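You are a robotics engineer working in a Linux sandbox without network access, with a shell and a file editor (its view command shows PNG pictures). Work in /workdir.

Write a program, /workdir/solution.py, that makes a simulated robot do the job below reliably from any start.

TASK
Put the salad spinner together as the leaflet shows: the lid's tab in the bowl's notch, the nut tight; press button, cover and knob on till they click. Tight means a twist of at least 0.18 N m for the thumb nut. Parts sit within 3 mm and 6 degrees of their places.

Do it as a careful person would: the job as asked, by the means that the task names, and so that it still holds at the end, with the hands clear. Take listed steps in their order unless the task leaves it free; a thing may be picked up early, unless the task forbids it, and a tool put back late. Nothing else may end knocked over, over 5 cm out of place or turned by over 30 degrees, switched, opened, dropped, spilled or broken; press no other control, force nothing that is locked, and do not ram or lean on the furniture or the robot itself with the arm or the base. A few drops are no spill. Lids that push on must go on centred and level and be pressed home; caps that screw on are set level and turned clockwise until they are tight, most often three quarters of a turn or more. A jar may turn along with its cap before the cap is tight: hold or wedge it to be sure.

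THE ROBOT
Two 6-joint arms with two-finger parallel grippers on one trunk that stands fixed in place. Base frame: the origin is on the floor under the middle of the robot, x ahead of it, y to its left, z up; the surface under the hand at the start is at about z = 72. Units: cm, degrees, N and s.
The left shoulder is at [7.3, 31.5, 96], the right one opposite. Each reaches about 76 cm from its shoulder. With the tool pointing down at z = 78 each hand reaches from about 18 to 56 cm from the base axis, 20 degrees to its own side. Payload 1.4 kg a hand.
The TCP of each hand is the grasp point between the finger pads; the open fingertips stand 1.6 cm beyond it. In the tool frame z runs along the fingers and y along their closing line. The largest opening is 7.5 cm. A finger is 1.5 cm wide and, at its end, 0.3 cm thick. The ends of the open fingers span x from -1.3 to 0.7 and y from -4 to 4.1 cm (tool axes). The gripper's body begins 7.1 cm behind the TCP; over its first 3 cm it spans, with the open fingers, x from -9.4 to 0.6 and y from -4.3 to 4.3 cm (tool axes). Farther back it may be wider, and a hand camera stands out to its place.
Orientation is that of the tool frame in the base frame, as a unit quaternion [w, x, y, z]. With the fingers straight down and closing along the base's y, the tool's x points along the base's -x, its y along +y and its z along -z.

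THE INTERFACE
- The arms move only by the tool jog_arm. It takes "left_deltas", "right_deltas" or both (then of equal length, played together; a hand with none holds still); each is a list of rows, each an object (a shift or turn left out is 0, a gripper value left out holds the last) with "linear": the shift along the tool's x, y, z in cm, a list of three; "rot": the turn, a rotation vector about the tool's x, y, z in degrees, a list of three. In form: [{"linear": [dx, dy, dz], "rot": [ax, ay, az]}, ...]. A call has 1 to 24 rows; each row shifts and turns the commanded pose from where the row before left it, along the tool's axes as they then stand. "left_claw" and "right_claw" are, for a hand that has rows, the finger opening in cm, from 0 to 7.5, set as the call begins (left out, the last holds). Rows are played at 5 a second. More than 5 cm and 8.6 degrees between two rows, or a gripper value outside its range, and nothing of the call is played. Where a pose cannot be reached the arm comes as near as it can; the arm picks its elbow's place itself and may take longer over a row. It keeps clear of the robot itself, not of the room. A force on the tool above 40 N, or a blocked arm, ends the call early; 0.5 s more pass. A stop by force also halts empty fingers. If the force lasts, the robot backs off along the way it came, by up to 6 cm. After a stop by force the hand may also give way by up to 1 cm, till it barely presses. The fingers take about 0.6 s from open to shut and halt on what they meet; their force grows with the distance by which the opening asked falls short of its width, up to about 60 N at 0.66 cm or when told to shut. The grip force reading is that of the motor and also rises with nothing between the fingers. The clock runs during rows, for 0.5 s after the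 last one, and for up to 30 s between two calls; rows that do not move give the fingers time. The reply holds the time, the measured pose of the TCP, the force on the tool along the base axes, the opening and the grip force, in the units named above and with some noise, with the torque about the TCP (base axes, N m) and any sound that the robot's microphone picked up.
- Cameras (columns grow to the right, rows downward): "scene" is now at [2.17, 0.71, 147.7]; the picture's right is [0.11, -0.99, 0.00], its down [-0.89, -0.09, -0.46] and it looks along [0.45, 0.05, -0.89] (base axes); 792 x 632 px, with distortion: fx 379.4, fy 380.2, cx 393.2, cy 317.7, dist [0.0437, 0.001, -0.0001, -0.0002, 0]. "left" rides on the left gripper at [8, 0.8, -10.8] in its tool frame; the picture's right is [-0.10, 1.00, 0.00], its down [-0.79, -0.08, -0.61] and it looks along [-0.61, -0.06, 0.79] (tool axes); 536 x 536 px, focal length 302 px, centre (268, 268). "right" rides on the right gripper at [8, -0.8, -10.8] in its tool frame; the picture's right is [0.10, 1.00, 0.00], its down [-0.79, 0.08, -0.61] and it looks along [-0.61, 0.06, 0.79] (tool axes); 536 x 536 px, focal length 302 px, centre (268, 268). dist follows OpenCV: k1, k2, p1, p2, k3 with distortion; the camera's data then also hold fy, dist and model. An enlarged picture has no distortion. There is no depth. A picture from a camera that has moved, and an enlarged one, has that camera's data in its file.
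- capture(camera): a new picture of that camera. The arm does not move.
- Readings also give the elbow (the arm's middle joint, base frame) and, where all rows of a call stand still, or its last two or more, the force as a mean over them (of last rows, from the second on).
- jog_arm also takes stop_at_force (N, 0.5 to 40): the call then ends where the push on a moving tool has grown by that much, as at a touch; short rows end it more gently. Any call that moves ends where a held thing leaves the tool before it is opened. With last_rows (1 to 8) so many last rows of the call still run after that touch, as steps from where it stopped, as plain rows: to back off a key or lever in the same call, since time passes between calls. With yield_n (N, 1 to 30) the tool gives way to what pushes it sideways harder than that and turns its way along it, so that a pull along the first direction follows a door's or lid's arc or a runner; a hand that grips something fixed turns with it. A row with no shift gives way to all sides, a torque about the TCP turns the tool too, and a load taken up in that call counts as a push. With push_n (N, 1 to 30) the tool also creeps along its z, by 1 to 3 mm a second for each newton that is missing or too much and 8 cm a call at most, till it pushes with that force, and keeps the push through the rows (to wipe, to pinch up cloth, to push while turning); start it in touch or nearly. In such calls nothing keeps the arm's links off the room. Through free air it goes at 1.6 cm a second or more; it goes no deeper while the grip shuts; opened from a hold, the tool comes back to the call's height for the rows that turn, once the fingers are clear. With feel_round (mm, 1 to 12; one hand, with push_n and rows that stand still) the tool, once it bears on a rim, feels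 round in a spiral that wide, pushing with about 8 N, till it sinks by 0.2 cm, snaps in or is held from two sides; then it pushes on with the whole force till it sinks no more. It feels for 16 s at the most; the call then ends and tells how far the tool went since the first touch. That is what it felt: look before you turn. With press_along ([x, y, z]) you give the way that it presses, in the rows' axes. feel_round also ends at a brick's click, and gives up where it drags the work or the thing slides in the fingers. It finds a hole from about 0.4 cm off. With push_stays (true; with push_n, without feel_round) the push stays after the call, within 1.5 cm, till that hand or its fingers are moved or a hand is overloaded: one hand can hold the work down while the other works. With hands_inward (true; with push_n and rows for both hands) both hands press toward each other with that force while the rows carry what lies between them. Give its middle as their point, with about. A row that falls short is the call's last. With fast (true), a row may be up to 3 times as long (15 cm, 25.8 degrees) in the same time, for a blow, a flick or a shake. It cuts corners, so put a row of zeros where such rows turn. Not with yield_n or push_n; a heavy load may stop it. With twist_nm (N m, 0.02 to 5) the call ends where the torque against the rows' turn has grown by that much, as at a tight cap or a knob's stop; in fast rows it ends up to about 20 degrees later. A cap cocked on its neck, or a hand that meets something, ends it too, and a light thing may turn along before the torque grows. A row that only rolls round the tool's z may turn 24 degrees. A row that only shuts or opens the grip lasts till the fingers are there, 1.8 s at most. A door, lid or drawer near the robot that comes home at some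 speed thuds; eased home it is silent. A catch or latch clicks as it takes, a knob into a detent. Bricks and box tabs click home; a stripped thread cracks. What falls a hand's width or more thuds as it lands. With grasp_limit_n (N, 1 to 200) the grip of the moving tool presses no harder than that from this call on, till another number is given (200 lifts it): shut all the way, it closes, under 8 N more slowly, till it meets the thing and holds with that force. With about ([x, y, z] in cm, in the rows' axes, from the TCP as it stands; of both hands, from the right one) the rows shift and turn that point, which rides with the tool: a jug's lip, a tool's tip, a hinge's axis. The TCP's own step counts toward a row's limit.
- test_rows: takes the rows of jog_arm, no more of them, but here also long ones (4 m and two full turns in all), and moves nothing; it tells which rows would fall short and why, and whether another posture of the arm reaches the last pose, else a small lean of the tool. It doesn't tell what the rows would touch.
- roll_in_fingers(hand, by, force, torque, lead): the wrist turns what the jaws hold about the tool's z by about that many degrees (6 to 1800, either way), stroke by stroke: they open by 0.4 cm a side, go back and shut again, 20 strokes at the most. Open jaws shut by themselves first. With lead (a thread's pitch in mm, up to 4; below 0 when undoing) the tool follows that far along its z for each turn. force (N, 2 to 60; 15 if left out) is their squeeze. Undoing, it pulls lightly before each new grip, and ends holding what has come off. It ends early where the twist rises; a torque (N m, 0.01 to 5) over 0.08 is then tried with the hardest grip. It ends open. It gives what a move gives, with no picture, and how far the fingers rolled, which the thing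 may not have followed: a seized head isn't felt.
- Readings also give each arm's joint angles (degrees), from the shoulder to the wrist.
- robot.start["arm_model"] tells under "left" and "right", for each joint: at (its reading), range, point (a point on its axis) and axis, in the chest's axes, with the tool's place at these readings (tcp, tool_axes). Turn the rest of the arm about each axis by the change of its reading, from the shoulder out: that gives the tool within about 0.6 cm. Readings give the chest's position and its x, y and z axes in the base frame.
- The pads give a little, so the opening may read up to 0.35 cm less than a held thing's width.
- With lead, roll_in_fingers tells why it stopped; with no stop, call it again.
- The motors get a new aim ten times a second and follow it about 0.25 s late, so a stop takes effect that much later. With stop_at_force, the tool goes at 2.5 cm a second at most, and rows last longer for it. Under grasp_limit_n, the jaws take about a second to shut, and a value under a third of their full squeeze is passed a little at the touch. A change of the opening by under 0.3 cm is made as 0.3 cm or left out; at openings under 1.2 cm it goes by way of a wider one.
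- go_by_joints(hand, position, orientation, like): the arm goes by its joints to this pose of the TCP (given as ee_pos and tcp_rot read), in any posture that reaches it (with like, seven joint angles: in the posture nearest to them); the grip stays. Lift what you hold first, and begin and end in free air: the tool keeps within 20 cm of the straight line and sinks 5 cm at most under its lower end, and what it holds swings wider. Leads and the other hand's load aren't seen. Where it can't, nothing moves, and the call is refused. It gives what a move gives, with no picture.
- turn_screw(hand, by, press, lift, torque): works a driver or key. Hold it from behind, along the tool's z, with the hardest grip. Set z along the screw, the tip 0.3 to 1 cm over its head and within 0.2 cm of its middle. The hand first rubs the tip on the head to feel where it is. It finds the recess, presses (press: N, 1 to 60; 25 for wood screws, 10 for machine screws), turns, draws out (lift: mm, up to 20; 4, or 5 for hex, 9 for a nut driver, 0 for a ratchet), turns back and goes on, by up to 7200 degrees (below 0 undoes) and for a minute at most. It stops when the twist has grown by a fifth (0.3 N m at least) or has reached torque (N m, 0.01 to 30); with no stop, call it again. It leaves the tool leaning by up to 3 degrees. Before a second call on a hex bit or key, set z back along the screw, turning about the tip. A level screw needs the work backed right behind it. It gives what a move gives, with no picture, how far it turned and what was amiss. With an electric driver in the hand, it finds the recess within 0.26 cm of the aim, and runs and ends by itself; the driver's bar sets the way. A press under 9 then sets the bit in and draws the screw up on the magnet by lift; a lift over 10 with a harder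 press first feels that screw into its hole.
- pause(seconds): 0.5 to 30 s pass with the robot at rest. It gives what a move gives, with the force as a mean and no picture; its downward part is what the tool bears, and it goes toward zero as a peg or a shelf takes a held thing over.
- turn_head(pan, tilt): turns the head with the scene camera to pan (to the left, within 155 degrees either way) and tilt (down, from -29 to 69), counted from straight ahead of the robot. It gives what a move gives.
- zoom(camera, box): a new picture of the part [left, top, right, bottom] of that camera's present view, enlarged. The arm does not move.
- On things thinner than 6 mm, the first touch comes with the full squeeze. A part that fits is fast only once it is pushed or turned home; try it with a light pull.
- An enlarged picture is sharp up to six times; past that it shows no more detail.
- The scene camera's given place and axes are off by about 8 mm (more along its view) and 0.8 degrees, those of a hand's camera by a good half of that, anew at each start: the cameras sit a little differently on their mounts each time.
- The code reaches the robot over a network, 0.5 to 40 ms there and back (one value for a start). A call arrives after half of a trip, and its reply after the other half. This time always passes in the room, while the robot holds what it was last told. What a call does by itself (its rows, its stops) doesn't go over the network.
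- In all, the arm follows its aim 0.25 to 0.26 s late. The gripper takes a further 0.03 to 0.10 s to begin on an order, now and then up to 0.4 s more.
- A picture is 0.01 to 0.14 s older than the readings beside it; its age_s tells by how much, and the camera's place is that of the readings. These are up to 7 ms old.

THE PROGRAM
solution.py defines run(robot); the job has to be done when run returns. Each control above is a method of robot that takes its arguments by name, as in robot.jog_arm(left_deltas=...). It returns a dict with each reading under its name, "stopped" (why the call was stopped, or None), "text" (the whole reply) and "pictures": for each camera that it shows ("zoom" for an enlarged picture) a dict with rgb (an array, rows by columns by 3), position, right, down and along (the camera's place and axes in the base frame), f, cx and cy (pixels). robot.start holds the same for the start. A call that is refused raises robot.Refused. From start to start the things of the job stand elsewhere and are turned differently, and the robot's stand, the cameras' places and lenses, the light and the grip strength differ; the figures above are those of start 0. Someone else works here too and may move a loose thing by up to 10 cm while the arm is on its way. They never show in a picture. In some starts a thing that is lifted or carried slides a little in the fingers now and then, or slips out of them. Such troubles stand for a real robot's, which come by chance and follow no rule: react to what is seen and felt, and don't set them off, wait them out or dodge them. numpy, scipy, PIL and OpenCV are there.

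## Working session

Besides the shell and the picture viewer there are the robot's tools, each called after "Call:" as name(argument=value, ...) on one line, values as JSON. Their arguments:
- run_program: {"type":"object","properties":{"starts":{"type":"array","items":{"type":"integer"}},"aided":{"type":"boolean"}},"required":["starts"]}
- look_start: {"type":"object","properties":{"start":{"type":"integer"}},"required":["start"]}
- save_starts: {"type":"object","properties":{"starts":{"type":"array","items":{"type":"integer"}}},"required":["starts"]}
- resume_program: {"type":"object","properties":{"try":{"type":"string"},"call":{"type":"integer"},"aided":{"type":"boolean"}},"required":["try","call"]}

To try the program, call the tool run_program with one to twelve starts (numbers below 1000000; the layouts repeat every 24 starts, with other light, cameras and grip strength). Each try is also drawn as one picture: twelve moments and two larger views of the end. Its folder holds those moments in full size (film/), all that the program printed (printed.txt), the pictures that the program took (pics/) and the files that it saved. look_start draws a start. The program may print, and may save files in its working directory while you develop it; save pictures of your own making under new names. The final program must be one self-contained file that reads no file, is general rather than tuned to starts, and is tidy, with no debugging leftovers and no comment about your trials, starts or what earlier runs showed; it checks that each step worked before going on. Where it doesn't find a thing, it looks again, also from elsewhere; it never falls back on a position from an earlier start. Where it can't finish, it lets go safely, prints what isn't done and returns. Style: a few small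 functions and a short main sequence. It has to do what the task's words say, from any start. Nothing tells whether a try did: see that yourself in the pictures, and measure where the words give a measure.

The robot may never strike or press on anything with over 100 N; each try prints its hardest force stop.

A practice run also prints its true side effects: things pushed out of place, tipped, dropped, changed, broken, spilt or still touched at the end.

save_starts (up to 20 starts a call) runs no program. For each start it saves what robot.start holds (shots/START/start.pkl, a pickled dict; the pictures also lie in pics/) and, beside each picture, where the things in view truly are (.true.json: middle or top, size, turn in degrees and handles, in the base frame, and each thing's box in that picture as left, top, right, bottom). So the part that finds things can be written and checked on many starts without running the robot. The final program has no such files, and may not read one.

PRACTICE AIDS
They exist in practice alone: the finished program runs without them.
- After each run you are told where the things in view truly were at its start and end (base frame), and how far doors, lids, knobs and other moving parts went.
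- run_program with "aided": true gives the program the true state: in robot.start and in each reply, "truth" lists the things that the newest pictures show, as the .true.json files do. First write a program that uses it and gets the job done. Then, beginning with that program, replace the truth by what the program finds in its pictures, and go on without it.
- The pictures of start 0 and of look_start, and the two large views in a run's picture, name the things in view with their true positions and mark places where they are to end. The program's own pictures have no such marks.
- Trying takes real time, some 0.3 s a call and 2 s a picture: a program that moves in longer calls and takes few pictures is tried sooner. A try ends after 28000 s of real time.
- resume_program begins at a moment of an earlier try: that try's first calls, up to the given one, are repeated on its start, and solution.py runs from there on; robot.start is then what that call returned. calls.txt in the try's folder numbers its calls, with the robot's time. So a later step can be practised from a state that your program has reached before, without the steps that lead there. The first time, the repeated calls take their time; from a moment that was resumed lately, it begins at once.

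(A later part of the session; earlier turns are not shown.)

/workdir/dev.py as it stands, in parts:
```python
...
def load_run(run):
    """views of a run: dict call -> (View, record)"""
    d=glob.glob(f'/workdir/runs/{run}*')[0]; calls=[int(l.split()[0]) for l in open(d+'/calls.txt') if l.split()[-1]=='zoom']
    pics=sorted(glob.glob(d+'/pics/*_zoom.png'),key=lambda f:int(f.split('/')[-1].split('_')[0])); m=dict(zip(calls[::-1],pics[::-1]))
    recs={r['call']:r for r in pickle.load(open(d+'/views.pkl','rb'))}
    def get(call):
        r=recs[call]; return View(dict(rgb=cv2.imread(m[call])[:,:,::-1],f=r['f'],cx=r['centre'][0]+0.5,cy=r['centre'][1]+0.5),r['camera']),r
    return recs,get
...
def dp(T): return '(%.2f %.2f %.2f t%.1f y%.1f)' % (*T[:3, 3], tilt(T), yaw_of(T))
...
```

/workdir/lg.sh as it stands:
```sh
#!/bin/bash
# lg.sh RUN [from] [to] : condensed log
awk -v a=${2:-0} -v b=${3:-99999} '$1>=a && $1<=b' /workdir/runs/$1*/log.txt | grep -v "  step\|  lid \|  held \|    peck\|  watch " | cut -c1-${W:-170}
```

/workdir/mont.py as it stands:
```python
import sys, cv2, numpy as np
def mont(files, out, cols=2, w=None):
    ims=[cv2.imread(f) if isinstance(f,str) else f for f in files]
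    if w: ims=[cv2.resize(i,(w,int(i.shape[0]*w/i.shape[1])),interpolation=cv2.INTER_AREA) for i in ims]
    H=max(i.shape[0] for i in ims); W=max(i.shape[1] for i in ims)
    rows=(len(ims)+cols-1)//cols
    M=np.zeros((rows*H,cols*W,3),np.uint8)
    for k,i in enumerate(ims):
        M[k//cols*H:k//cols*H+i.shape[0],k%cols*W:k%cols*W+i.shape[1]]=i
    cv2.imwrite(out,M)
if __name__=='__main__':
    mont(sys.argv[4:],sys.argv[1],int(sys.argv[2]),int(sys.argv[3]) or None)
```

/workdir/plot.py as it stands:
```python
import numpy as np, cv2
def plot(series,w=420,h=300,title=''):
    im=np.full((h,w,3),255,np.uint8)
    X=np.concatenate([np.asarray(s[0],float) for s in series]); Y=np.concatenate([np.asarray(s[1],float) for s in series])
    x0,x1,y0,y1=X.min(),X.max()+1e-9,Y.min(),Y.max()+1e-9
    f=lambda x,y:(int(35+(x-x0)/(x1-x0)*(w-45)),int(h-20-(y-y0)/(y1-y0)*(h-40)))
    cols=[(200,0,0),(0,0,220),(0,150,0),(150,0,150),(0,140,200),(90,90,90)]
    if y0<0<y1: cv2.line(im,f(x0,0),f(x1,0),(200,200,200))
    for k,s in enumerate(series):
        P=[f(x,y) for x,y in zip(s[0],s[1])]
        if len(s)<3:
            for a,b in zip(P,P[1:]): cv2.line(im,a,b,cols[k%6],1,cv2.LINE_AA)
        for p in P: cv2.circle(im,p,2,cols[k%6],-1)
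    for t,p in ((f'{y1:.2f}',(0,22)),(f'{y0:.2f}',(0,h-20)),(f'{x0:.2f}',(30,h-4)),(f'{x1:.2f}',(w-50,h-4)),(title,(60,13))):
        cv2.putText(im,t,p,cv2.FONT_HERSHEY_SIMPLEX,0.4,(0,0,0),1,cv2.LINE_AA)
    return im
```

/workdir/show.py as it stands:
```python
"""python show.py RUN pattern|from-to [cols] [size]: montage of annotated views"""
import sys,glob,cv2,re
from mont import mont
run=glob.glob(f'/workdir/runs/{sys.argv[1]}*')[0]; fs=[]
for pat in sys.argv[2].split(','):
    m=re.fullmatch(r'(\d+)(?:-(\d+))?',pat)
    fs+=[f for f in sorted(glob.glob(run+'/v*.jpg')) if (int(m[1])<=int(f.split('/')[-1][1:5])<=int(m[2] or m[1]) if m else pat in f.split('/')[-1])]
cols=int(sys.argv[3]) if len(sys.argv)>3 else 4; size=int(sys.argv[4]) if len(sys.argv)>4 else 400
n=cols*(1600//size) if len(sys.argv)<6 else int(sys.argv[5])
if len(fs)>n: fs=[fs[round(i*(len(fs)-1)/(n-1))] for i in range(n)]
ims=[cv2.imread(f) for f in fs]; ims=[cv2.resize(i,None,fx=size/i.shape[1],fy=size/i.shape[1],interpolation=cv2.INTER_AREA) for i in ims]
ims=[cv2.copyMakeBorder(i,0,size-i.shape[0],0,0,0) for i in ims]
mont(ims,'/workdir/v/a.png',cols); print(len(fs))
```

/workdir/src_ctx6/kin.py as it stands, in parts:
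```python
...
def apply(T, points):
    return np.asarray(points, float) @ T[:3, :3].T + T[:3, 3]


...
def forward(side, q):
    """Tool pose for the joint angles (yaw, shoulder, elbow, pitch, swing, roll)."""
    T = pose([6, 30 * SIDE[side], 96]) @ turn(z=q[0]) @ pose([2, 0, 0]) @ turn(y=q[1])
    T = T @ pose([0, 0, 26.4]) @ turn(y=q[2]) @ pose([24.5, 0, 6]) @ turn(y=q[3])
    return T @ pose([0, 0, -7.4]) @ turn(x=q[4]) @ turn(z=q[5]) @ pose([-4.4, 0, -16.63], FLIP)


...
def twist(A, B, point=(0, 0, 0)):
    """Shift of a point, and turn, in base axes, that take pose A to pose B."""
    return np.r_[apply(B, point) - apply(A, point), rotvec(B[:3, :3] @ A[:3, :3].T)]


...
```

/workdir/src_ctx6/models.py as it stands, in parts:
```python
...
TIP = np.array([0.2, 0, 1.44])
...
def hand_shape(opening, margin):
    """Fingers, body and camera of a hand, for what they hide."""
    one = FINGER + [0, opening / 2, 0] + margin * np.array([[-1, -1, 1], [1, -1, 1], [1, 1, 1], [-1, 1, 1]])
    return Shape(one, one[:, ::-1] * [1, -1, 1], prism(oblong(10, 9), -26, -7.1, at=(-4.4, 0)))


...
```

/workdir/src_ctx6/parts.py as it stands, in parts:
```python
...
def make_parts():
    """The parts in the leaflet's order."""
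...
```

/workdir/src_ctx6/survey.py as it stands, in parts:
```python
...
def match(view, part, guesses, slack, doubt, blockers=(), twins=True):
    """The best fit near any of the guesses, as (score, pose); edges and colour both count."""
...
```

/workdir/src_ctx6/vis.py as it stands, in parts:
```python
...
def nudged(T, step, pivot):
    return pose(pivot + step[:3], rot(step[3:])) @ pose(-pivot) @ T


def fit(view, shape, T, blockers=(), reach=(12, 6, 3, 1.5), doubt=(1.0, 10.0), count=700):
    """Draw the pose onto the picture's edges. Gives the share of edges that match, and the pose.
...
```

View /workdir/runs/044_start2/film.png

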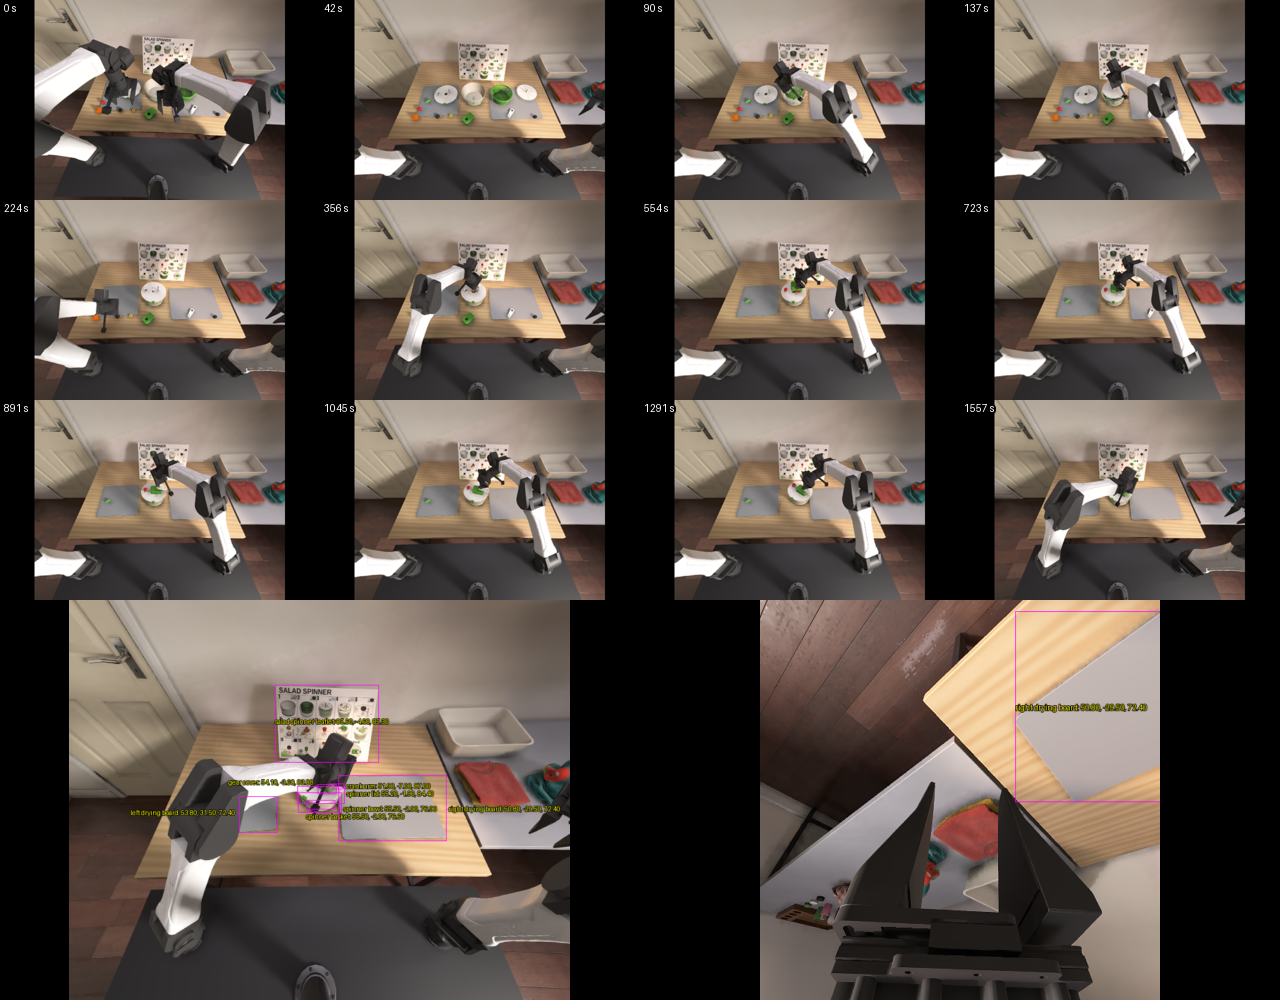

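```bash
cd /workdir && cat > an25.py <<'E'
from dev import *
import pickle
np.set_printoptions(precision=1, suppress=True, linewidth=200)
M=pickle.load(open(glob.glob('runs/%s*/moves.pkl'%sys.argv[1])[0],'rb'))
prev=None
for m in M:
    if int(sys.argv[2])<=m['call']<=int(sys.argv[3]):
        print(m['call'],'went',m['q']-prev['q'],'lag',m['aim']-m['q'],'F',np.array(m['ft_force']),'M',np.round(np.array(m['moment'])*100),m['grip_width'])
    prev=m
E
python an25.py 044_start2 915 958; python an25.py 044_start2 1023 1041
```

```text
916 went [ 0.  -0.1 -0.6  1.4 -0.2  1.2] lag [-0.1 -2.7  0.3  0.5 -1.1  0.8] F [ 4.6  1.8 -1.6] M [ 4.  1. -4.] 4.18
917 went [ 0.  -0.6  0.2 -0.5 -0.5 -0.1] lag [-0.   0.2 -0.4 -1.1 -0.8 -0.9] F [-2.1 -1.3 -0.2] M [-3.  4.  4.] 4.18
918 went [ 0.   0.1 -0.  -1.1 -0.  -0.6] lag [-0.1  1.9 -0.2 -0.3  0.2 -0.7] F [-1.5 -1.2  1. ] M [-4.  0.  4.] 4.18
919 went [-0.   0.6  0.   0.8  0.1  0.4] lag [-0.   1.5 -0.2  1.   0.1  0.9] F [-3.3 -0.7 -0.2] M [ 3. -2.  0.] 4.18
920 went [ 0.  -0.1 -0.   0.2 -0.   0. ] lag [-0.  -0.3 -0.2 -0.   0.2  0.1] F [1.5 0.9 0.1] M [-1.  0.  0.] 4.18
921 went [-0.   0.  -0.1 -0.1 -0.  -0. ] lag [ 0.  -0.4 -0.2  0.   0.2  0.1] F [3.6 0.5 0.6] M [-3. 14. -4.] 2.49
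922 went [-0.3  1.3 -1.5  1.4  0.3  0.7] lag [-0.4  5.3  2.1  4.8 -3.2  0.8] F [-5.2 -1.3 11.1] M [  0. -21. -11.] 2.49
923 went [ 0.4 -4.3  8.4 -7.9 -1.1 -5.2] lag [ 0.2  1.5  3.6  4.5 -5.9 -1.6] F [5.5 2.2 9. ] M [12.  7.  5.] 2.49
924 went [ 0.6 -3.6  7.1 -7.5 -2.9 -6.8] lag [ 0.2  1.6  3.8  5.4 -5.3 -1.4] F [5.5 2.9 8.1] M [18.  3.  7.] 2.49
925 went [ 0.5 -4.1  7.9 -8.4 -4.  -7.9] lag [ 0.5  2.1  3.1  6.9 -4.8 -1.5] F [4.5 1.7 8.1] M [7. 5. 8.] 2.49
926 went [ 1.3 -3.4  6.6 -7.4 -6.3 -9.3] lag [ 0.7  2.   3.6  7.5 -4.1 -2.1] F [3.6 1.7 7.5] M [22. -9.  1.] 2.49
927 went [  2.2  -3.    6.   -7.1  -9.4 -11.5] lag [ 0.7  2.2  3.6  8.8 -3.2 -2.3] F [5.2 1.3 7.7] M [8. 3. 9.] 2.49
928 went [  2.7  -1.4   2.7  -3.3 -11.1 -11.7] lag [ 0.7  2.2  3.7  9.4 -2.4 -2.8] F [5.1 1.7 9.5] M [10.  3. 10.] 2.49
929 went [  2.7   0.1  -0.8   2.1 -11.7 -12.2] lag [ 0.9  3.2  1.5  9.9 -1.2 -2.6] F [ 0.3 -0.7  4.9] M [  7. -19.   6.] 2.49
930 went [  2.6   2.5  -4.8   5.6 -10.7 -12.3] lag [ 0.8  5.5  1.9  8.5 -0.1 -2.4] F [-2.1 -4.  11.6] M [15.  5.  1.] 2.49
931 went [  1.9   3.4  -6.7   7.9  -8.7 -11.7] lag [ 0.7  5.6  1.7  7.4  1.3 -2. ] F [-2.9 -3.5 12.4] M [20.  1.  4.] 2.49
932 went [ 1.3  4.1 -7.9  8.6 -5.9 -9.6] lag [ 0.6  5.3  2.   6.   2.6 -1.6] F [-2.7 -4.1 10.7] M [13. -5.  5.] 2.49
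933 went [ 0.7  3.6 -7.   7.5 -3.4 -7.2] lag [ 0.6  5.4  2.   5.   3.3 -1.4] F [-2.8 -4.1 12. ] M [13. -4.  2.] 2.49
934 went [ 0.5  3.6 -6.9  7.2 -2.4 -6.2] lag [ 0.6  5.7  1.3  4.5  3.7 -1.4] F [-3.8 -4.9 11.4] M [14. -7.  7.] 2.49
935 went [-0.1 -0.1 -0.7  0.6 -0.7 -0.5] lag [ 0.1 -0.4  0.5 -0.4  0.9  0.6] F [0.2 0.8 3.6] M [15. -6. -1.] 2.49
936 went [ 0.  -0.   0.  -0.   0.1 -0. ] lag [ 0.1 -0.3  0.5 -0.4  0.8  0.6] F [1.7 1.9 0.9] M [-4. -1. -2.] 4.2
937 went [-16.7  -0.4   0.8  -3.2  77.4 107.4] lag [-0.5  1.4 -1.   1.1  1.4  1.4] F [-7.  -1.6 -0.8] M [-3. -2. -8.] 4.2
938 went [-0.4  1.5 -2.9  3.3  1.7  3.8] lag [-0.4  2.2 -2.5  2.3  1.4  1.7] F [-6.9 -2.9 -0.8] M [-6. -4. -5.] 4.2
940 went [-0.   0.3 -1.   2.7  0.1  2.6] lag [-0.  -0.6  0.5  0.7  0.1  1.2] F [ 2.2  1.2 -1.1] M [-2. -3. -7.] 4.2
941 went [ 0.  -0.1  0.1 -0.1  0.   0.3] lag [-0.1 -0.2 -0.6  0.2  0.2 -0.1] F [-1.6 -0.3 -0.7] M [-2. -6. -3.] 4.2
942 went [ 0.  0. -0. -0.  0.  0.] lag [-0.1 -0.2 -0.6  0.2  0.2 -0.1] F [-2.2 -0.2 -0.6] M [ 4. -6.  2.] 2.41
943 went [-0.2  1.  -0.8  0.9 -0.1  0.8] lag [-0.5  6.   1.2  5.1 -3.4  1. ] F [-4.9 -1.  11.7] M [-9. -3. -7.] 2.41
944 went [ 0.4 -4.4  8.5 -7.9 -1.  -4.9] lag [ 0.1  1.9  3.4  4.1 -6.1 -2. ] F [5.4 1.7 9. ] M [10. 11. 11.] 2.41
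945 went [ 0.4 -3.4  6.6 -7.3 -2.5 -6.4] lag [ 0.2  1.9  3.7  5.  -5.6 -1.8] F [ 5.4  1.8 10. ] M [-3. 10.  7.] 2.41
946 went [ 0.7 -3.6  7.2 -8.2 -3.7 -7.5] lag [ 0.2  2.   3.6  6.4 -4.9 -2. ] F [5.  1.7 9.5] M [-1. 18.  8.] 2.41
947 went [ 1.  -3.8  7.4 -8.4 -5.9 -9.3] lag [ 0.4  2.2  3.7  7.7 -4.  -2.4] F [5.3 2.9 9. ] M [2. 1. 7.] 2.41
948 went [  1.8  -3.4   6.8  -8.2  -8.9 -11.3] lag [ 0.6  2.3  3.4  9.4 -2.9 -2.8] F [6.3 1.9 7.6] M [ 5. 14. 10.] 2.41
949 went [  2.5  -1.6   3.2  -4.2 -10.9 -11.6] lag [ 0.7  2.1  4.   9.9 -1.7 -3.2] F [6.1 1.6 7.7] M [-4. -8.  8.] 2.41
950 went [  2.7  -0.4   0.7  -0.7 -11.7 -11.6] lag [ 0.9  2.4  3.6 12.4 -0.6 -3.5] F [7.5 1.8 7.6] M [-16.  -8.   6.] 2.41
951 went [  2.5   2.4  -4.4   5.  -11.2 -11.9] lag [ 1.   5.   2.2 10.5  0.7 -3.5] F [-0.3 -1.8 10.9] M [-16.   2.   4.] 2.41
952 went [  2.2   3.   -5.9   7.3 -10.1 -12.3] lag [ 1.1  5.3  1.6  9.6  2.2 -3.6] F [ 1.1 -3.  10.3] M [-23.  -5.  11.] 2.41
953 went [  1.2   3.8  -7.6   9.   -6.5 -10.5] lag [ 1.2  5.3  1.8  7.9  3.3 -3.1] F [-0.9 -3.4 11.4] M [-12.   9.   8.] 2.41
954 went [ 0.9  3.6 -7.1  8.2 -4.5 -8.6] lag [ 1.1  5.4  1.5  6.7  4.4 -2.6] F [-1.6 -4.3 10.7] M [-7. 11.  8.] 2.41
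955 went [ 0.5  3.7 -7.2  7.8 -2.9 -7. ] lag [ 1.1  5.6  1.2  5.7  5.1 -2.4] F [-1.2 -4.9 11.2] M [-14.  13.   7.] 2.41
956 went [ 0.3  3.6 -6.9  7.  -1.8 -5.3] lag [ 1.1  5.6  1.2  4.6  5.6 -2.2] F [-2.8 -4.3 10.9] M [-1. 12.  8.] 2.41
957 went [-0.2 -0.1 -0.7  0.7 -0.7 -0.4] lag [ 0.1 -0.2  0.2 -0.5  0.9  0.6] F [-0.9  0.9  1.6] M [-1. -2. -4.] 2.41
958 went [ 0. -0. -0.  0.  0. -0.] lag [ 0.1 -0.2  0.2 -0.5  0.9  0.6] F [ 0.5 -0.2 -0.6] M [ 0. -2. -4.] 4.22
1023 went [ 0.  -0.   0.2 -0.1  0.  -0. ] lag [-0.  -0.3 -0.6  0.2  0.1  0.2] F [-1.4 -0.5 -2.1] M [ 3. -3.  3.] 4.14
1024 went [ 0.  -0.  -0.  -0.1 -0.   0. ] lag [-0.  -0.2 -0.6  0.3  0.1  0.2] F [-1.5  0.4 -0.1] M [ 1. -1.  1.] 2.39
1025 went [-0.1 -0.2  0.8 -0.6 -0.7  0.2] lag [-0.3  2.1  3.2  2.9 -6.2  1.2] F [ 5.4  2.1 10.4] M [-7. 24. -5.] 2.39
1026 went [ 0.5 -3.6  7.2 -7.  -1.  -4.5] lag [ 0.1  1.9  3.3  3.6 -6.3 -1.7] F [ 5.2  2.  10.1] M [9. 8. 7.] 2.39
1027 went [ 0.3 -4.   7.9 -8.5 -2.  -6.6] lag [ 0.2  2.3  2.8  5.4 -6.  -1.6] F [5.1 1.7 8.6] M [8. 5. 4.] 2.39
1028 went [ 0.6 -3.5  7.  -8.2 -3.2 -7.6] lag [ 0.2  2.   3.4  6.2 -5.5 -2. ] F [5.9 2.3 9.5] M [ 3. 22.  9.] 2.39
1029 went [ 0.9 -3.6  7.1 -8.6 -4.8 -8.8] lag [ 0.2  2.1  3.5  7.6 -4.8 -2.3] F [5.9 3.4 7.4] M [ 5. 16.  8.] 2.39
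1030 went [  1.3  -3.6   7.1  -8.4  -7.7 -11. ] lag [ 0.7  2.2  3.5  8.9 -3.7 -2.6] F [5.7 2.1 9.1] M [ 0. 13.  5.] 2.39
1031 went [  2.4  -2.4   4.8  -6.1 -10.2 -11.6] lag [ 0.7  2.1  3.7 10.  -2.5 -3. ] F [5.8 1.4 7.8] M [-3.  8.  6.] 2.39
1032 went [  2.7  -0.9   1.8  -2.5 -11.2 -11.2] lag [ 0.8  2.1  3.8 10.6 -1.4 -3.6] F [7.1 2.5 7.7] M [-6. -8. 11.] 2.39
1033 went [  2.9   1.1  -2.1   2.5 -11.9 -11.9] lag [ 0.8  4.8  2.  11.9 -0.  -3.7] F [ 0.5 -1.3  9.2] M [-28. -16.   4.] 2.39
1034 went [  2.3   2.4  -4.9   6.2 -10.5 -12. ] lag [ 1.   4.7  2.4 10.3  1.3 -3.6] F [ 0.2 -1.8 10.3] M [-20.  -4.   9.] 2.39
1035 went [  1.8   3.3  -6.4   8.   -8.4 -11.8] lag [ 1.1  4.9  1.9  9.3  2.6 -3.4] F [-0.3 -1.9 10.5] M [-22.  -1.  10.] 2.39
1036 went [  1.1   3.7  -7.2   8.9  -5.5 -10.1] lag [ 1.1  5.1  1.8  7.7  3.7 -2.8] F [ 0.2 -3.8  9.8] M [-17.   3.   6.] 2.39
1037 went [ 0.7  3.7 -7.2  8.3 -3.6 -8.2] lag [ 1.1  5.2  1.7  6.4  4.5 -2.4] F [-1.5 -4.5 10.7] M [-2.  7.  8.] 2.39
1038 went [ 0.5  3.9 -7.6  8.5 -2.5 -7.3] lag [ 1.1  5.3  1.6  5.2  5.  -2.2] F [-1.4 -3.4 11.1] M [-7.  8. 11.] 2.39
1039 went [ 0.3  3.7 -7.1  7.2 -1.6 -5.8] lag [ 1.1  5.3  1.6  4.1  5.5 -1.7] F [-1.4 -5.  10.2] M [-3.  4.  7.] 2.39
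1040 went [-0.1 -0.3 -0.1  0.1 -0.8 -0.2] lag [ 0.1  0.  -0.3 -0.   0.9  0.4] F [-0.3 -1.   0.1] M [ 0. -1. -1.] 2.39
1041 went [-0.  -0.  -0.  -0.   0.1 -0. ] lag [ 0.1  0.  -0.3 -0.   0.8  0.4] F [-0.1  0.   0.2] M [-2. -4. -4.] 4.2
```

```bash
cd /workdir && python show.py 044_start2 782,915,939,962,970,1021,1045,1477-1480 4 400; grep -A12 Traceback runs/044_start2/log.txt | head -30;  W=190 ./lg.sh 044_start2 1474 1481; grep "  lid " runs/044_start2/log.txt | tail -5
```

```text
8
1480 1557 Traceback (most recent call last):
  File "solution.py", line 1699, in run
    run_job(DBG['robot'])
    ~~~~~~~^^^^^^^^^^^^^^
  File "solution.py", line 1580, in run
    job.assemble()
    ~~~~~~~~~~~~^^
  File "solution.py", line 1560, in assemble
    self.persist(self.mount, part)
    ~~~~~~~~~~~~^^^^^^^^^^^^^^^^^^
  File "solution.py", line 1548, in persist
    done = step(part)
  File "solution.py", line 1537, in mount
1474 1549 == checkpoint held knob real 1504 cpu 151
1477 1555   mate 0.77 [-0.09  0.01  0.07  0.31  0.15  0.34]
1480 1557 Traceback (most recent call last):
1053 1111   lid 0.67 [ 0.43 -0.11 -0.04  0.31 -0.06 -0.43]
1054 1111   lid 0.73 [-0.05 -0.03 -0.   -0.02  0.06  0.06]
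1411 1476   lid 0.74 [ 0.29 -0.03 -0.02  0.36 -0.02 -0.51]
1412 1476   lid 0.63 [-0.01  0.02  0.08 -0.03  0.06  0.07]
1477 1555   lid 0.88 [ 0.   -0.34  0.08 -0.1   0.26 -0.55]
```

View /workdir/v/a.png

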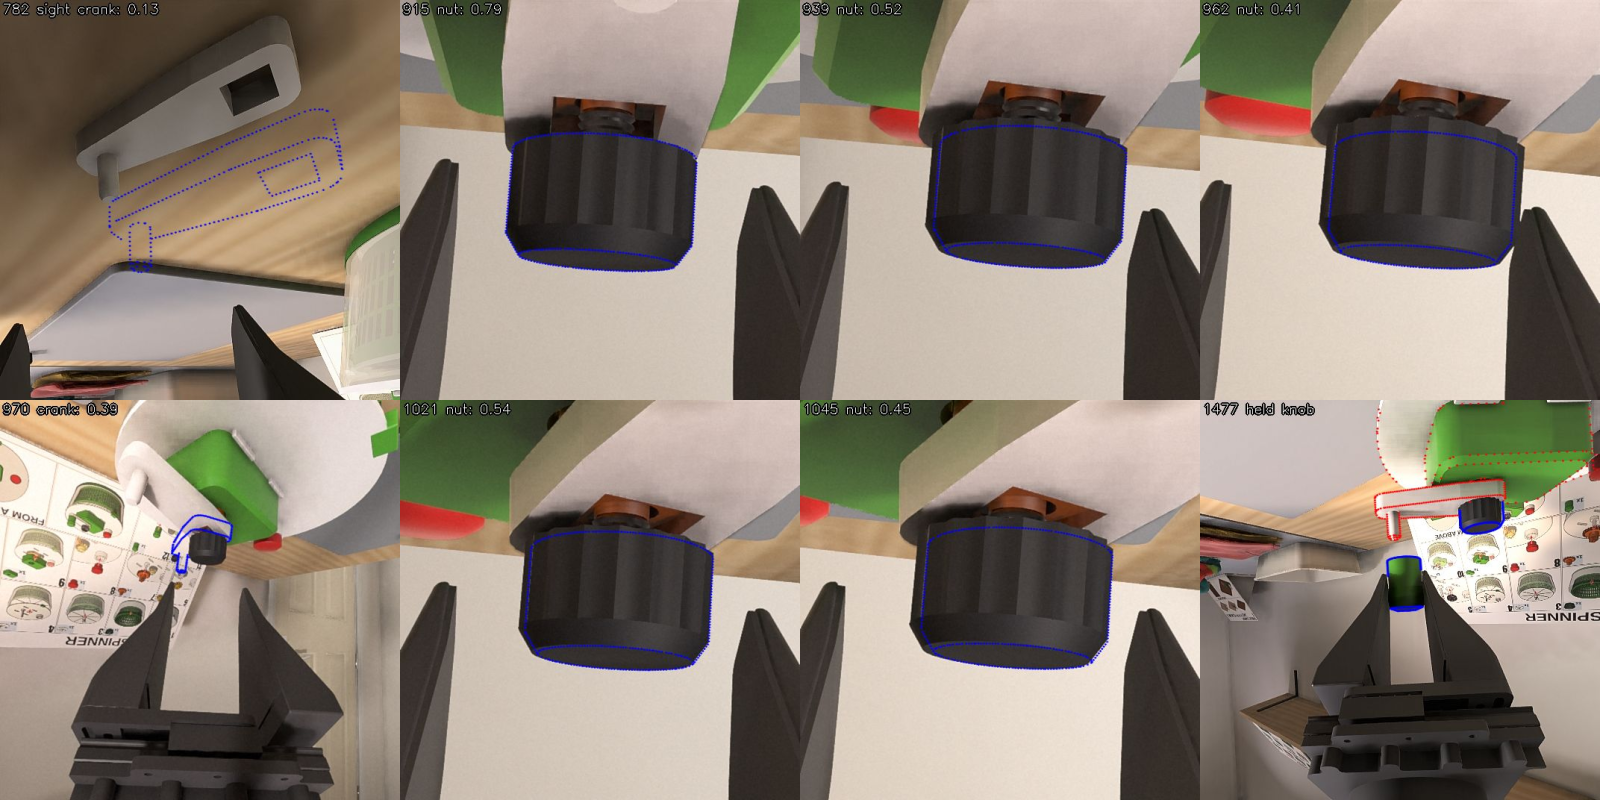

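```bash
cd /workdir && python show.py 044_start2 557-562,640-645,717-722 3 530; awk '$1>=551 && $1<=562 || $1>=631 && $1<=645 || $1>=711 && $1<=722' runs/044_start2/log.txt | cut -c1-150; python an25.py 044_start2 558 571 | cut -c1-120
```

```text
6
 551  558   lid 0.72 [-0.03  0.19 -0.03 -0.04  0.02  0.07]
 551  558   held 0.59 [ 0.   -0.   -0.   -0.09 -0.03 -0.05] opening 5.76
 551  558   PECK cover 2.60 to [-0.16 -0.23  1.71  0.37 -0.25  0.34]
 553  560   lid 0.71 [ 0.08  0.01  0.27  0.15 -0.18  0.46]
 553  560   held 0.61 [ 0.    0.    0.    0.04  0.   -0.03] opening 5.76
 553  560   align [-0.03 -0.05 -0.04  0.86  0.3   0.07]
 557  563   lid 0.84 [-0.08 -0.02 -0.24 -0.16  0.17  0.31]
 557  563   held 0.55 [ 0.    0.    0.01  0.09 -0.04 -0.03] opening 5.76
 557  563   PECK cover 1.75 to [-0.31  0.04  0.78  1.2   0.42 -0.14]
 562  567   lid 0.82 [-0.01  0.06 -0.07  0.01  0.03 -0.  ]
 562  567   held 0.57 [ 0.   -0.    0.01  0.09  0.02 -0.04] opening 5.76
 562  567   down [-0.1   0.05  0.4   1.42  0.19 -0.16]
 562  567 == checkpoint down cover real 503 cpu 88
 631  640   lid 0.75 [ 0.1  -0.02  0.01  0.21  0.03 -0.01]
 631  640   held 0.90 [ 0.   -0.01  0.   -0.01 -0.    0.1 ] opening 5.76
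 631  640   PECK cover 2.60 to [-0.2   0.02  1.54 -0.97 -0.61 -0.34]
 633  641   lid 0.69 [ 0.05 -0.    0.26  0.11 -0.19 -0.  ]
 633  641   held 0.91 [ 0.    0.   -0.    0.01 -0.01 -0.07] opening 5.76
 633  641   align [ 0.12  0.   -0.02 -1.14 -0.7  -0.11]
 635  642   lid 0.69 [-0.05  0.02 -0.17 -0.02  0.13 -0.05]
 635  642   held 0.93 [ 0.    0.    0.    0.01  0.02 -0.06] opening 5.76
 635  642   align [ 0.07  0.01  0.35 -1.08 -0.71 -0.47]
 637  644   lid 0.71 [-0.04 -0.01 -0.13 -0.    0.15 -0.01]
 637  644   held 0.91 [ 0.    0.   -0.   -0.   -0.01 -0.01] opening 5.76
 637  644   align [ 0.03  0.02 -0.04 -0.96 -0.05 -0.74]
 640  645   lid 0.81 [ 0.01  0.03  0.   -0.04 -0.07  0.02]
 640  645   held 0.89 [-0.   -0.    0.    0.   -0.    0.18] opening 5.76
 640  645   PECK cover 1.75 to [ 0.05  0.01  0.93 -0.99 -0.63 -0.45]
 645  649   lid 0.80 [ 0.04 -0.04 -0.09  0.    0.02  0.  ]
 645  649   held 0.86 [-0.   -0.   -0.   -0.02  0.02  0.06] opening 5.76
 645  649   down [ 0.36  0.08  0.6  -0.75 -1.16 -0.35]
 645  649 == checkpoint down cover real 583 cpu 97
 711  722   lid 0.74 [ 0.07 -0.04 -0.03  0.07 -0.   -0.  ]
 711  722   held 0.90 [ 0.   -0.01  0.   -0.01  0.    0.05] opening 5.76
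 711  722   PECK cover 2.60 to [-0.17  0.01  1.67 -1.03 -0.56 -0.31]
 713  723   lid 0.74 [ 0.07  0.01  0.34  0.13 -0.3   0.05]
 713  723   held 0.91 [ 0.    0.    0.    0.01 -0.   -0.08] opening 5.76
 713  723   align [-0.06  0.   -0.13 -1.14  0.06 -0.21]
 717  727   lid 0.81 [-0.09 -0.05 -0.33 -0.15  0.41 -0.21]
 717  727   held 0.89 [ 0.   -0.    0.   -0.   -0.01  0.18] opening 5.76
 717  727   PECK cover 1.75 to [-0.27 -0.01  0.93 -1.19 -0.15  0.21]
 722  730   lid 0.82 [ 0.05  0.07 -0.05 -0.03 -0.02 -0.  ]
 722  730   held 0.86 [-0.01  0.   -0.   -0.06  0.02  0.08] opening 5.76
 722  730   down [ 0.05 -0.01  0.16 -1.08 -0.51  0.34]
 722  730 == checkpoint down cover real 655 cpu 105
558 went [ 0.   0.6 -0.1 -0.6  0.1 -0. ] lag [-0.1  2.   0.  -1.1  0.1 -0. ] F [-3.9 -1.8  0.2] M [-2.  4. -2.] 5.76
559 went [-0.   0.1 -0.  -0.1  0.   0. ] lag [-0.   2.  -0.  -1.4  0.2 -0.1] F [-5.7 -2.6  2.5] M [-16.   4.  -1.] 5.76
560 went [ 0.   0.  -0.1 -0.  -0.  -0.1] lag [-0.1  2.   0.  -1.5  0.2  0. ] F [-2.4 -0.8  3.2] M [-17.   9.   3.] 5.76
561 went [-0.  -0.   0.  -0.1  0.  -0. ] lag [-0.   2.1 -0.1 -1.4  0.2 -0.1] F [-0.8 -1.4  4.6] M [-21.  14.  -2.] 5.76
563 went [-0.1  0.1 -0.   0.1 -0.   0. ] lag [ 0.   2.6  1.8  2.2 -1.3 -0.1] F [1.4 1.  6.5] M [-21.  19.   6.] 5.76
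564 went [ 0.   0.1  0.   0.  -0.1 -0. ] lag [ 0.   3.7  2.5  3.4 -2.6 -0. ] F [0.4 0.7 7.4] M [-11.   7.   1.] 5.76
565 went [-0.   0.1  0.2 -0.3  0.3 -0. ] lag [ 0.1  4.7  3.   4.9 -4.4 -0. ] F [ 3.7 -0.5 13.5] M [-21.   7.   9.] 5.76
566 went [-0.   0.   0.1  0.1  0.  -0. ] lag [ 0.1  5.9  3.6  6.1 -5.9 -0. ] F [ 1.5  0.  15.1] M [-17.  11.   0.] 5.76
567 went [ 0.   0.1  0.   0.1 -0.  -0. ] lag [ 0.1  6.9  4.2  7.2 -7.3  0. ] F [-0.2 -0.3 16.5] M [-13.  13.   1.] 5.76
568 went [ 0.   0.2  0.2  0.1 -0.1  0. ] lag [ 0.1  7.9  4.7  8.4 -8.7  0. ] F [ 0.4 -0.2 20.5] M [-7.  7.  3.] 5.76
569 went [-0.   0.1 -0.1  0.  -0.1 -0. ] lag [  0.1   9.4   5.7  10.  -10.6   0. ] F [ 2.4 -0.1 24.3] M [-3.  9. -2.] 5.
570 went [ 0.   0.7 -0.   0.1  0.  -0. ] lag [  0.1  10.3   6.6  11.5 -12.5   0.1] F [ 2.6  1.4 25.8] M [2. 1. 4.] 5.76
571 went [-0.  -1.6  0.5 -1.   0.4  0.1] lag [  0.2  13.5   7.1  14.2 -14.9  -0. ] F [-1.8 -1.   3.3] M [-4.  1.  0.] 5.
```

View /workdir/v/a.png

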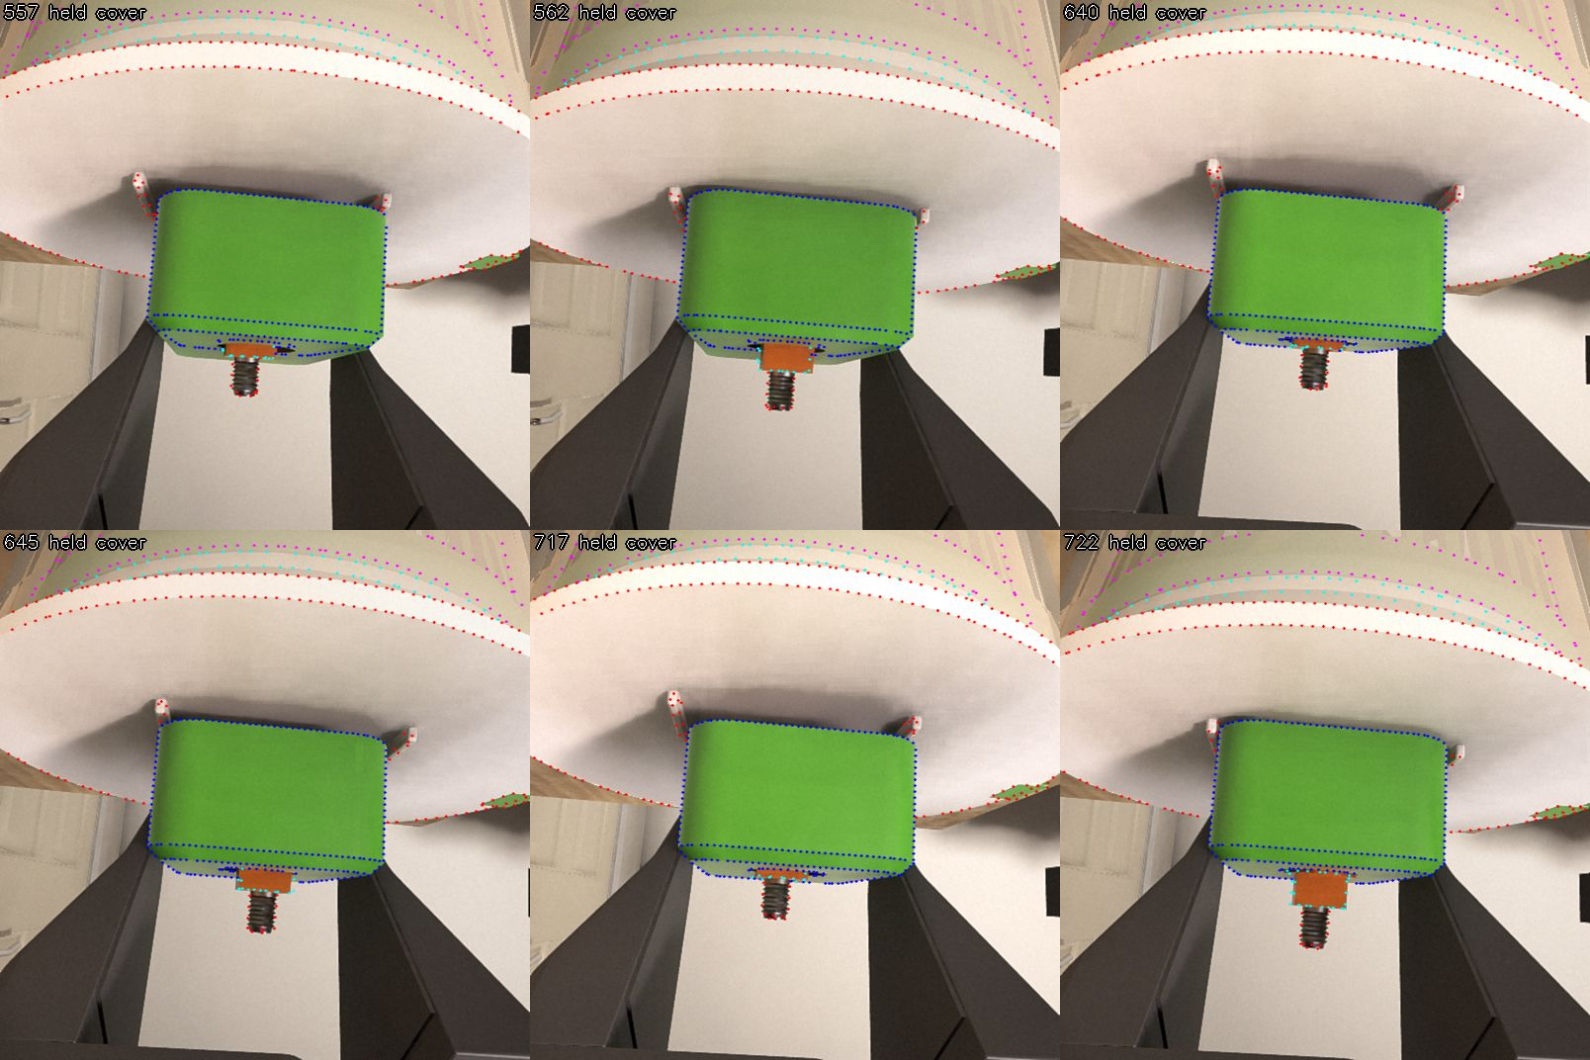

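```bash
cd /workdir && grep "  held " runs/044_start2/log.txt | awk '{printf "%s:%s ", $1,$4}'; echo; grep "  held " runs/044_start3/log.txt | awk '{printf "%s:%s ", $1,$4}'; echo; cat > an26.py <<'E'
from dev import *
parts=make_parts()
recs,get=load_run('044_start2')
for c in (527,557):
    v,r=get(c); part=parts['cover']; T=r['items'][0][1]; hand=r['arms'][1][0]
    bl=[(hand_shape(r['arms'][1][1],0.08),hand)]
    print(c,r['name'],dp(T))
    tip=apply(hand,TIP)
    for a in (-12,-8,-4,0,4,8,12):
        G=nudged(T,np.r_[0,0,0,hand[:3,1]*a],tip)
        t=time.time(); s,F=fit(v,part.shape,G,bl,(12,6,3,1.5),(0.2,4))
        print(a,round(s,2),twist(T,F),round(time.time()-t,2))
    gs=[nudged(T,np.r_[0,0,0,hand[:3,1]*a],tip) for a in (-12,-8,-4,0,4,8,12)]
    t=time.time(); s,F=match(v,part,gs,0.8,(0.4,8),bl,False); print('match',s,twist(T,F),time.time()-t)
E
python an26.py
```

```text
237:0.92 276:0.73 282:0.72 284:0.72 286:0.71 288:0.70 290:0.71 295:0.77 297:0.79 303:0.69 308:0.89 335:0.84 341:0.86 343:0.85 345:0.86 347:0.85 352:0.85 354:0.83 380:0.82 387:0.76 389:0.76 391:0.76 393:0.76 395:0.76 397:0.76 402:0.77 405:0.77 410:0.74 415:0.74 441:0.78 447:0.81 449:0.80 454:0.86 456:0.90 490:0.86 527:0.91 533:0.64 535:0.58 537:0.56 542:0.57 545:0.58 547:0.59 551:0.59 553:0.61 557:0.55 562:0.57 607:0.91 614:0.92 616:0.91 621:0.91 624:0.92 626:0.92 628:0.92 631:0.90 633:0.91 635:0.93 637:0.91 640:0.89 645:0.86 691:0.91 698:0.91 703:0.92 706:0.93 711:0.90 713:0.91 717:0.89 722:0.86 759:0.76 804:0.86 810:0.84 812:0.82 816:0.85 817:0.83 819:0.86 824:0.84 829:0.85 856:0.79 862:0.83 864:0.83 869:0.81 874:0.81 1437:0.89 1474:0.90 
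223:0.72 229:0.62 231:0.64 236:0.65 238:0.65 243:0.61 248:0.78 290:0.80 296:0.75 298:0.74 300:0.74 302:0.76 306:0.75 308:0.74 338:0.81 344:0.71 346:0.69 348:0.70 353:0.72 356:0.71 362:0.72 367:0.70 394:0.79 401:0.69 403:0.70 409:0.74 411:0.75 446:0.78 487:0.89 494:0.83 496:0.84 501:0.83 504:0.88 506:0.85 508:0.86 514:0.85 516:0.86 518:0.84 523:0.82 528:0.79 566:0.78 
527 load cover: 0.91 (31.58 22.87 75.88 t0.5 y-134.7)
-12 0.17 [  0.24   0.21   0.18   8.25 -10.4    0.06] 0.06
-8 0.37 [ 0.04  0.01 -0.16  1.65 -1.65 -0.5 ] 0.05
-4 0.37 [ 0.04  0.01 -0.16  1.65 -1.65 -0.54] 0.05
0 0.9 [-0.   -0.    0.   -0.   -0.   -0.03] 0.05
4 0.47 [-0.04 -0.04  0.16 -1.6   1.49  0.18] 0.05
8 0.24 [-0.13 -0.14  0.05 -5.85  5.81  0.07] 0.04
12 0.15 [-0.24 -0.25  0.09 -9.59  8.55  0.32] 0.04
match 0.9101717970144703 [ 0. -0.  0. -0. -0. -0.] 0.47487354278564453
557 held cover (54.02 1.28 83.06 t1.2 y-90.1)
-12 0.31 [-0.02  0.29 -0.14  8.76 -0.03  0.01] 0.05
-8 0.32 [-0.02  0.26 -0.13  8.63 -0.08 -0.09] 0.05
-4 0.78 [ 0.04 -0.01  0.22  2.93 -0.21 -0.74] 0.05
0 0.78 [ 0.04 -0.01  0.22  2.92 -0.21 -0.74] 0.05
4 0.33 [-0.02 -0.18 -0.06 -3.56  0.21  0.03] 0.05
8 0.28 [-0.   -0.3   0.08 -7.58  0.04 -0.17] 0.05
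12 0.23 [ -0.    -0.42   0.1  -11.16   0.04  -0.2 ] 0.05
match 0.790031825103574 [ 0.05 -0.01  0.22  2.93 -0.22 -0.8 ] 0.4763367176055908
```

```bash
cd /workdir && cat > an27.py <<'E'
from dev import *
M=pickle.load(open(glob.glob('runs/044_start3/moves.pkl')[0],'rb'))
for m in M:
    if 587<=m['call']<=591 or 574<=m['call']<=576:
        T=forward(m['side'],m['aim']); print(m['call'],m['aim'],m['q'],'tcp',T[:3,3],'cam',apply(T,[8,-.8,-10.8]),'body',apply(T,[-4.4,0,-16.6]),m['elbow'])
E
python an27.py; grep -n "59[0-4] " runs/044_start3/calls.txt; python show.py 044_start3 585-590 2 600
```

```text
574 [ 53.4   45.84   8.53 -54.57   0.3   47.79] [ 53.39  44.4    8.79 -53.91   0.3   47.8 ] tcp [30.73 -2.01 73.91] cam [33.09 -9.77 84.66] body [29.92  2.21 90.54] [18.2, -13.61, 114.91]
575 [ 53.4   46.69   8.59 -55.43   0.3   47.8 ] [ 53.41  44.49   8.78 -54.11   0.3   47.8 ] tcp [30.73 -2.03 73.33] cam [33.1  -9.78 84.09] body [29.92  2.2  89.96] [18.21, -13.5, 114.78]
576 [ 53.41  47.4    8.58 -56.04   0.31  47.8 ] [ 53.38  44.52   8.78 -54.13   0.29  47.81] tcp [30.71 -2.03 72.87] cam [33.09 -9.77 83.63] body [29.92  2.21 89.49] [18.21, -13.5, 114.78]
587 [ 50.84  20.86  28.73 -71.28 -14.09 -36.53] [ 50.52  19.98  28.   -68.59 -13.49 -36.  ] tcp [30.85 -1.88 82.14] cam [19.45 -5.38 88.39] body [27.86 -3.18 99.  ] [13.01, -21.5, 120.8]
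588 [ 50.84  22.5   30.86 -75.01 -14.09 -36.53] [ 50.69  21.49  30.25 -73.33 -13.5  -36.1 ] tcp [30.64 -2.13 80.55] cam [19.25 -5.63 86.8 ] body [27.66 -3.43 97.41] [13.41, -21.0, 120.6]
590 [ 50.84  22.5   30.86 -75.01 -14.09 -36.53] [ 50.72  21.51  30.39 -74.41 -13.49 -36.1 ] tcp [30.64 -2.13 80.55] cam [19.25 -5.63 86.8 ] body [27.66 -3.43 97.41] [13.41, -21.0, 120.6]
591 [ 51.25  26.93  32.5  -81.   -14.91 -37.27] [ 50.91  25.92  32.02 -79.39 -14.09 -36.5 ] tcp [30.62 -2.05 77.74] cam [19.14 -5.41 83.92] body [27.48 -3.24 94.59] [14.51, -19.51, 119.7]
590:590 625.1 s jog_arm
591:591 626.0 s jog_arm
592:592 631.2 s jog_arm
593:593 632.0 s go_by_joints
2
```

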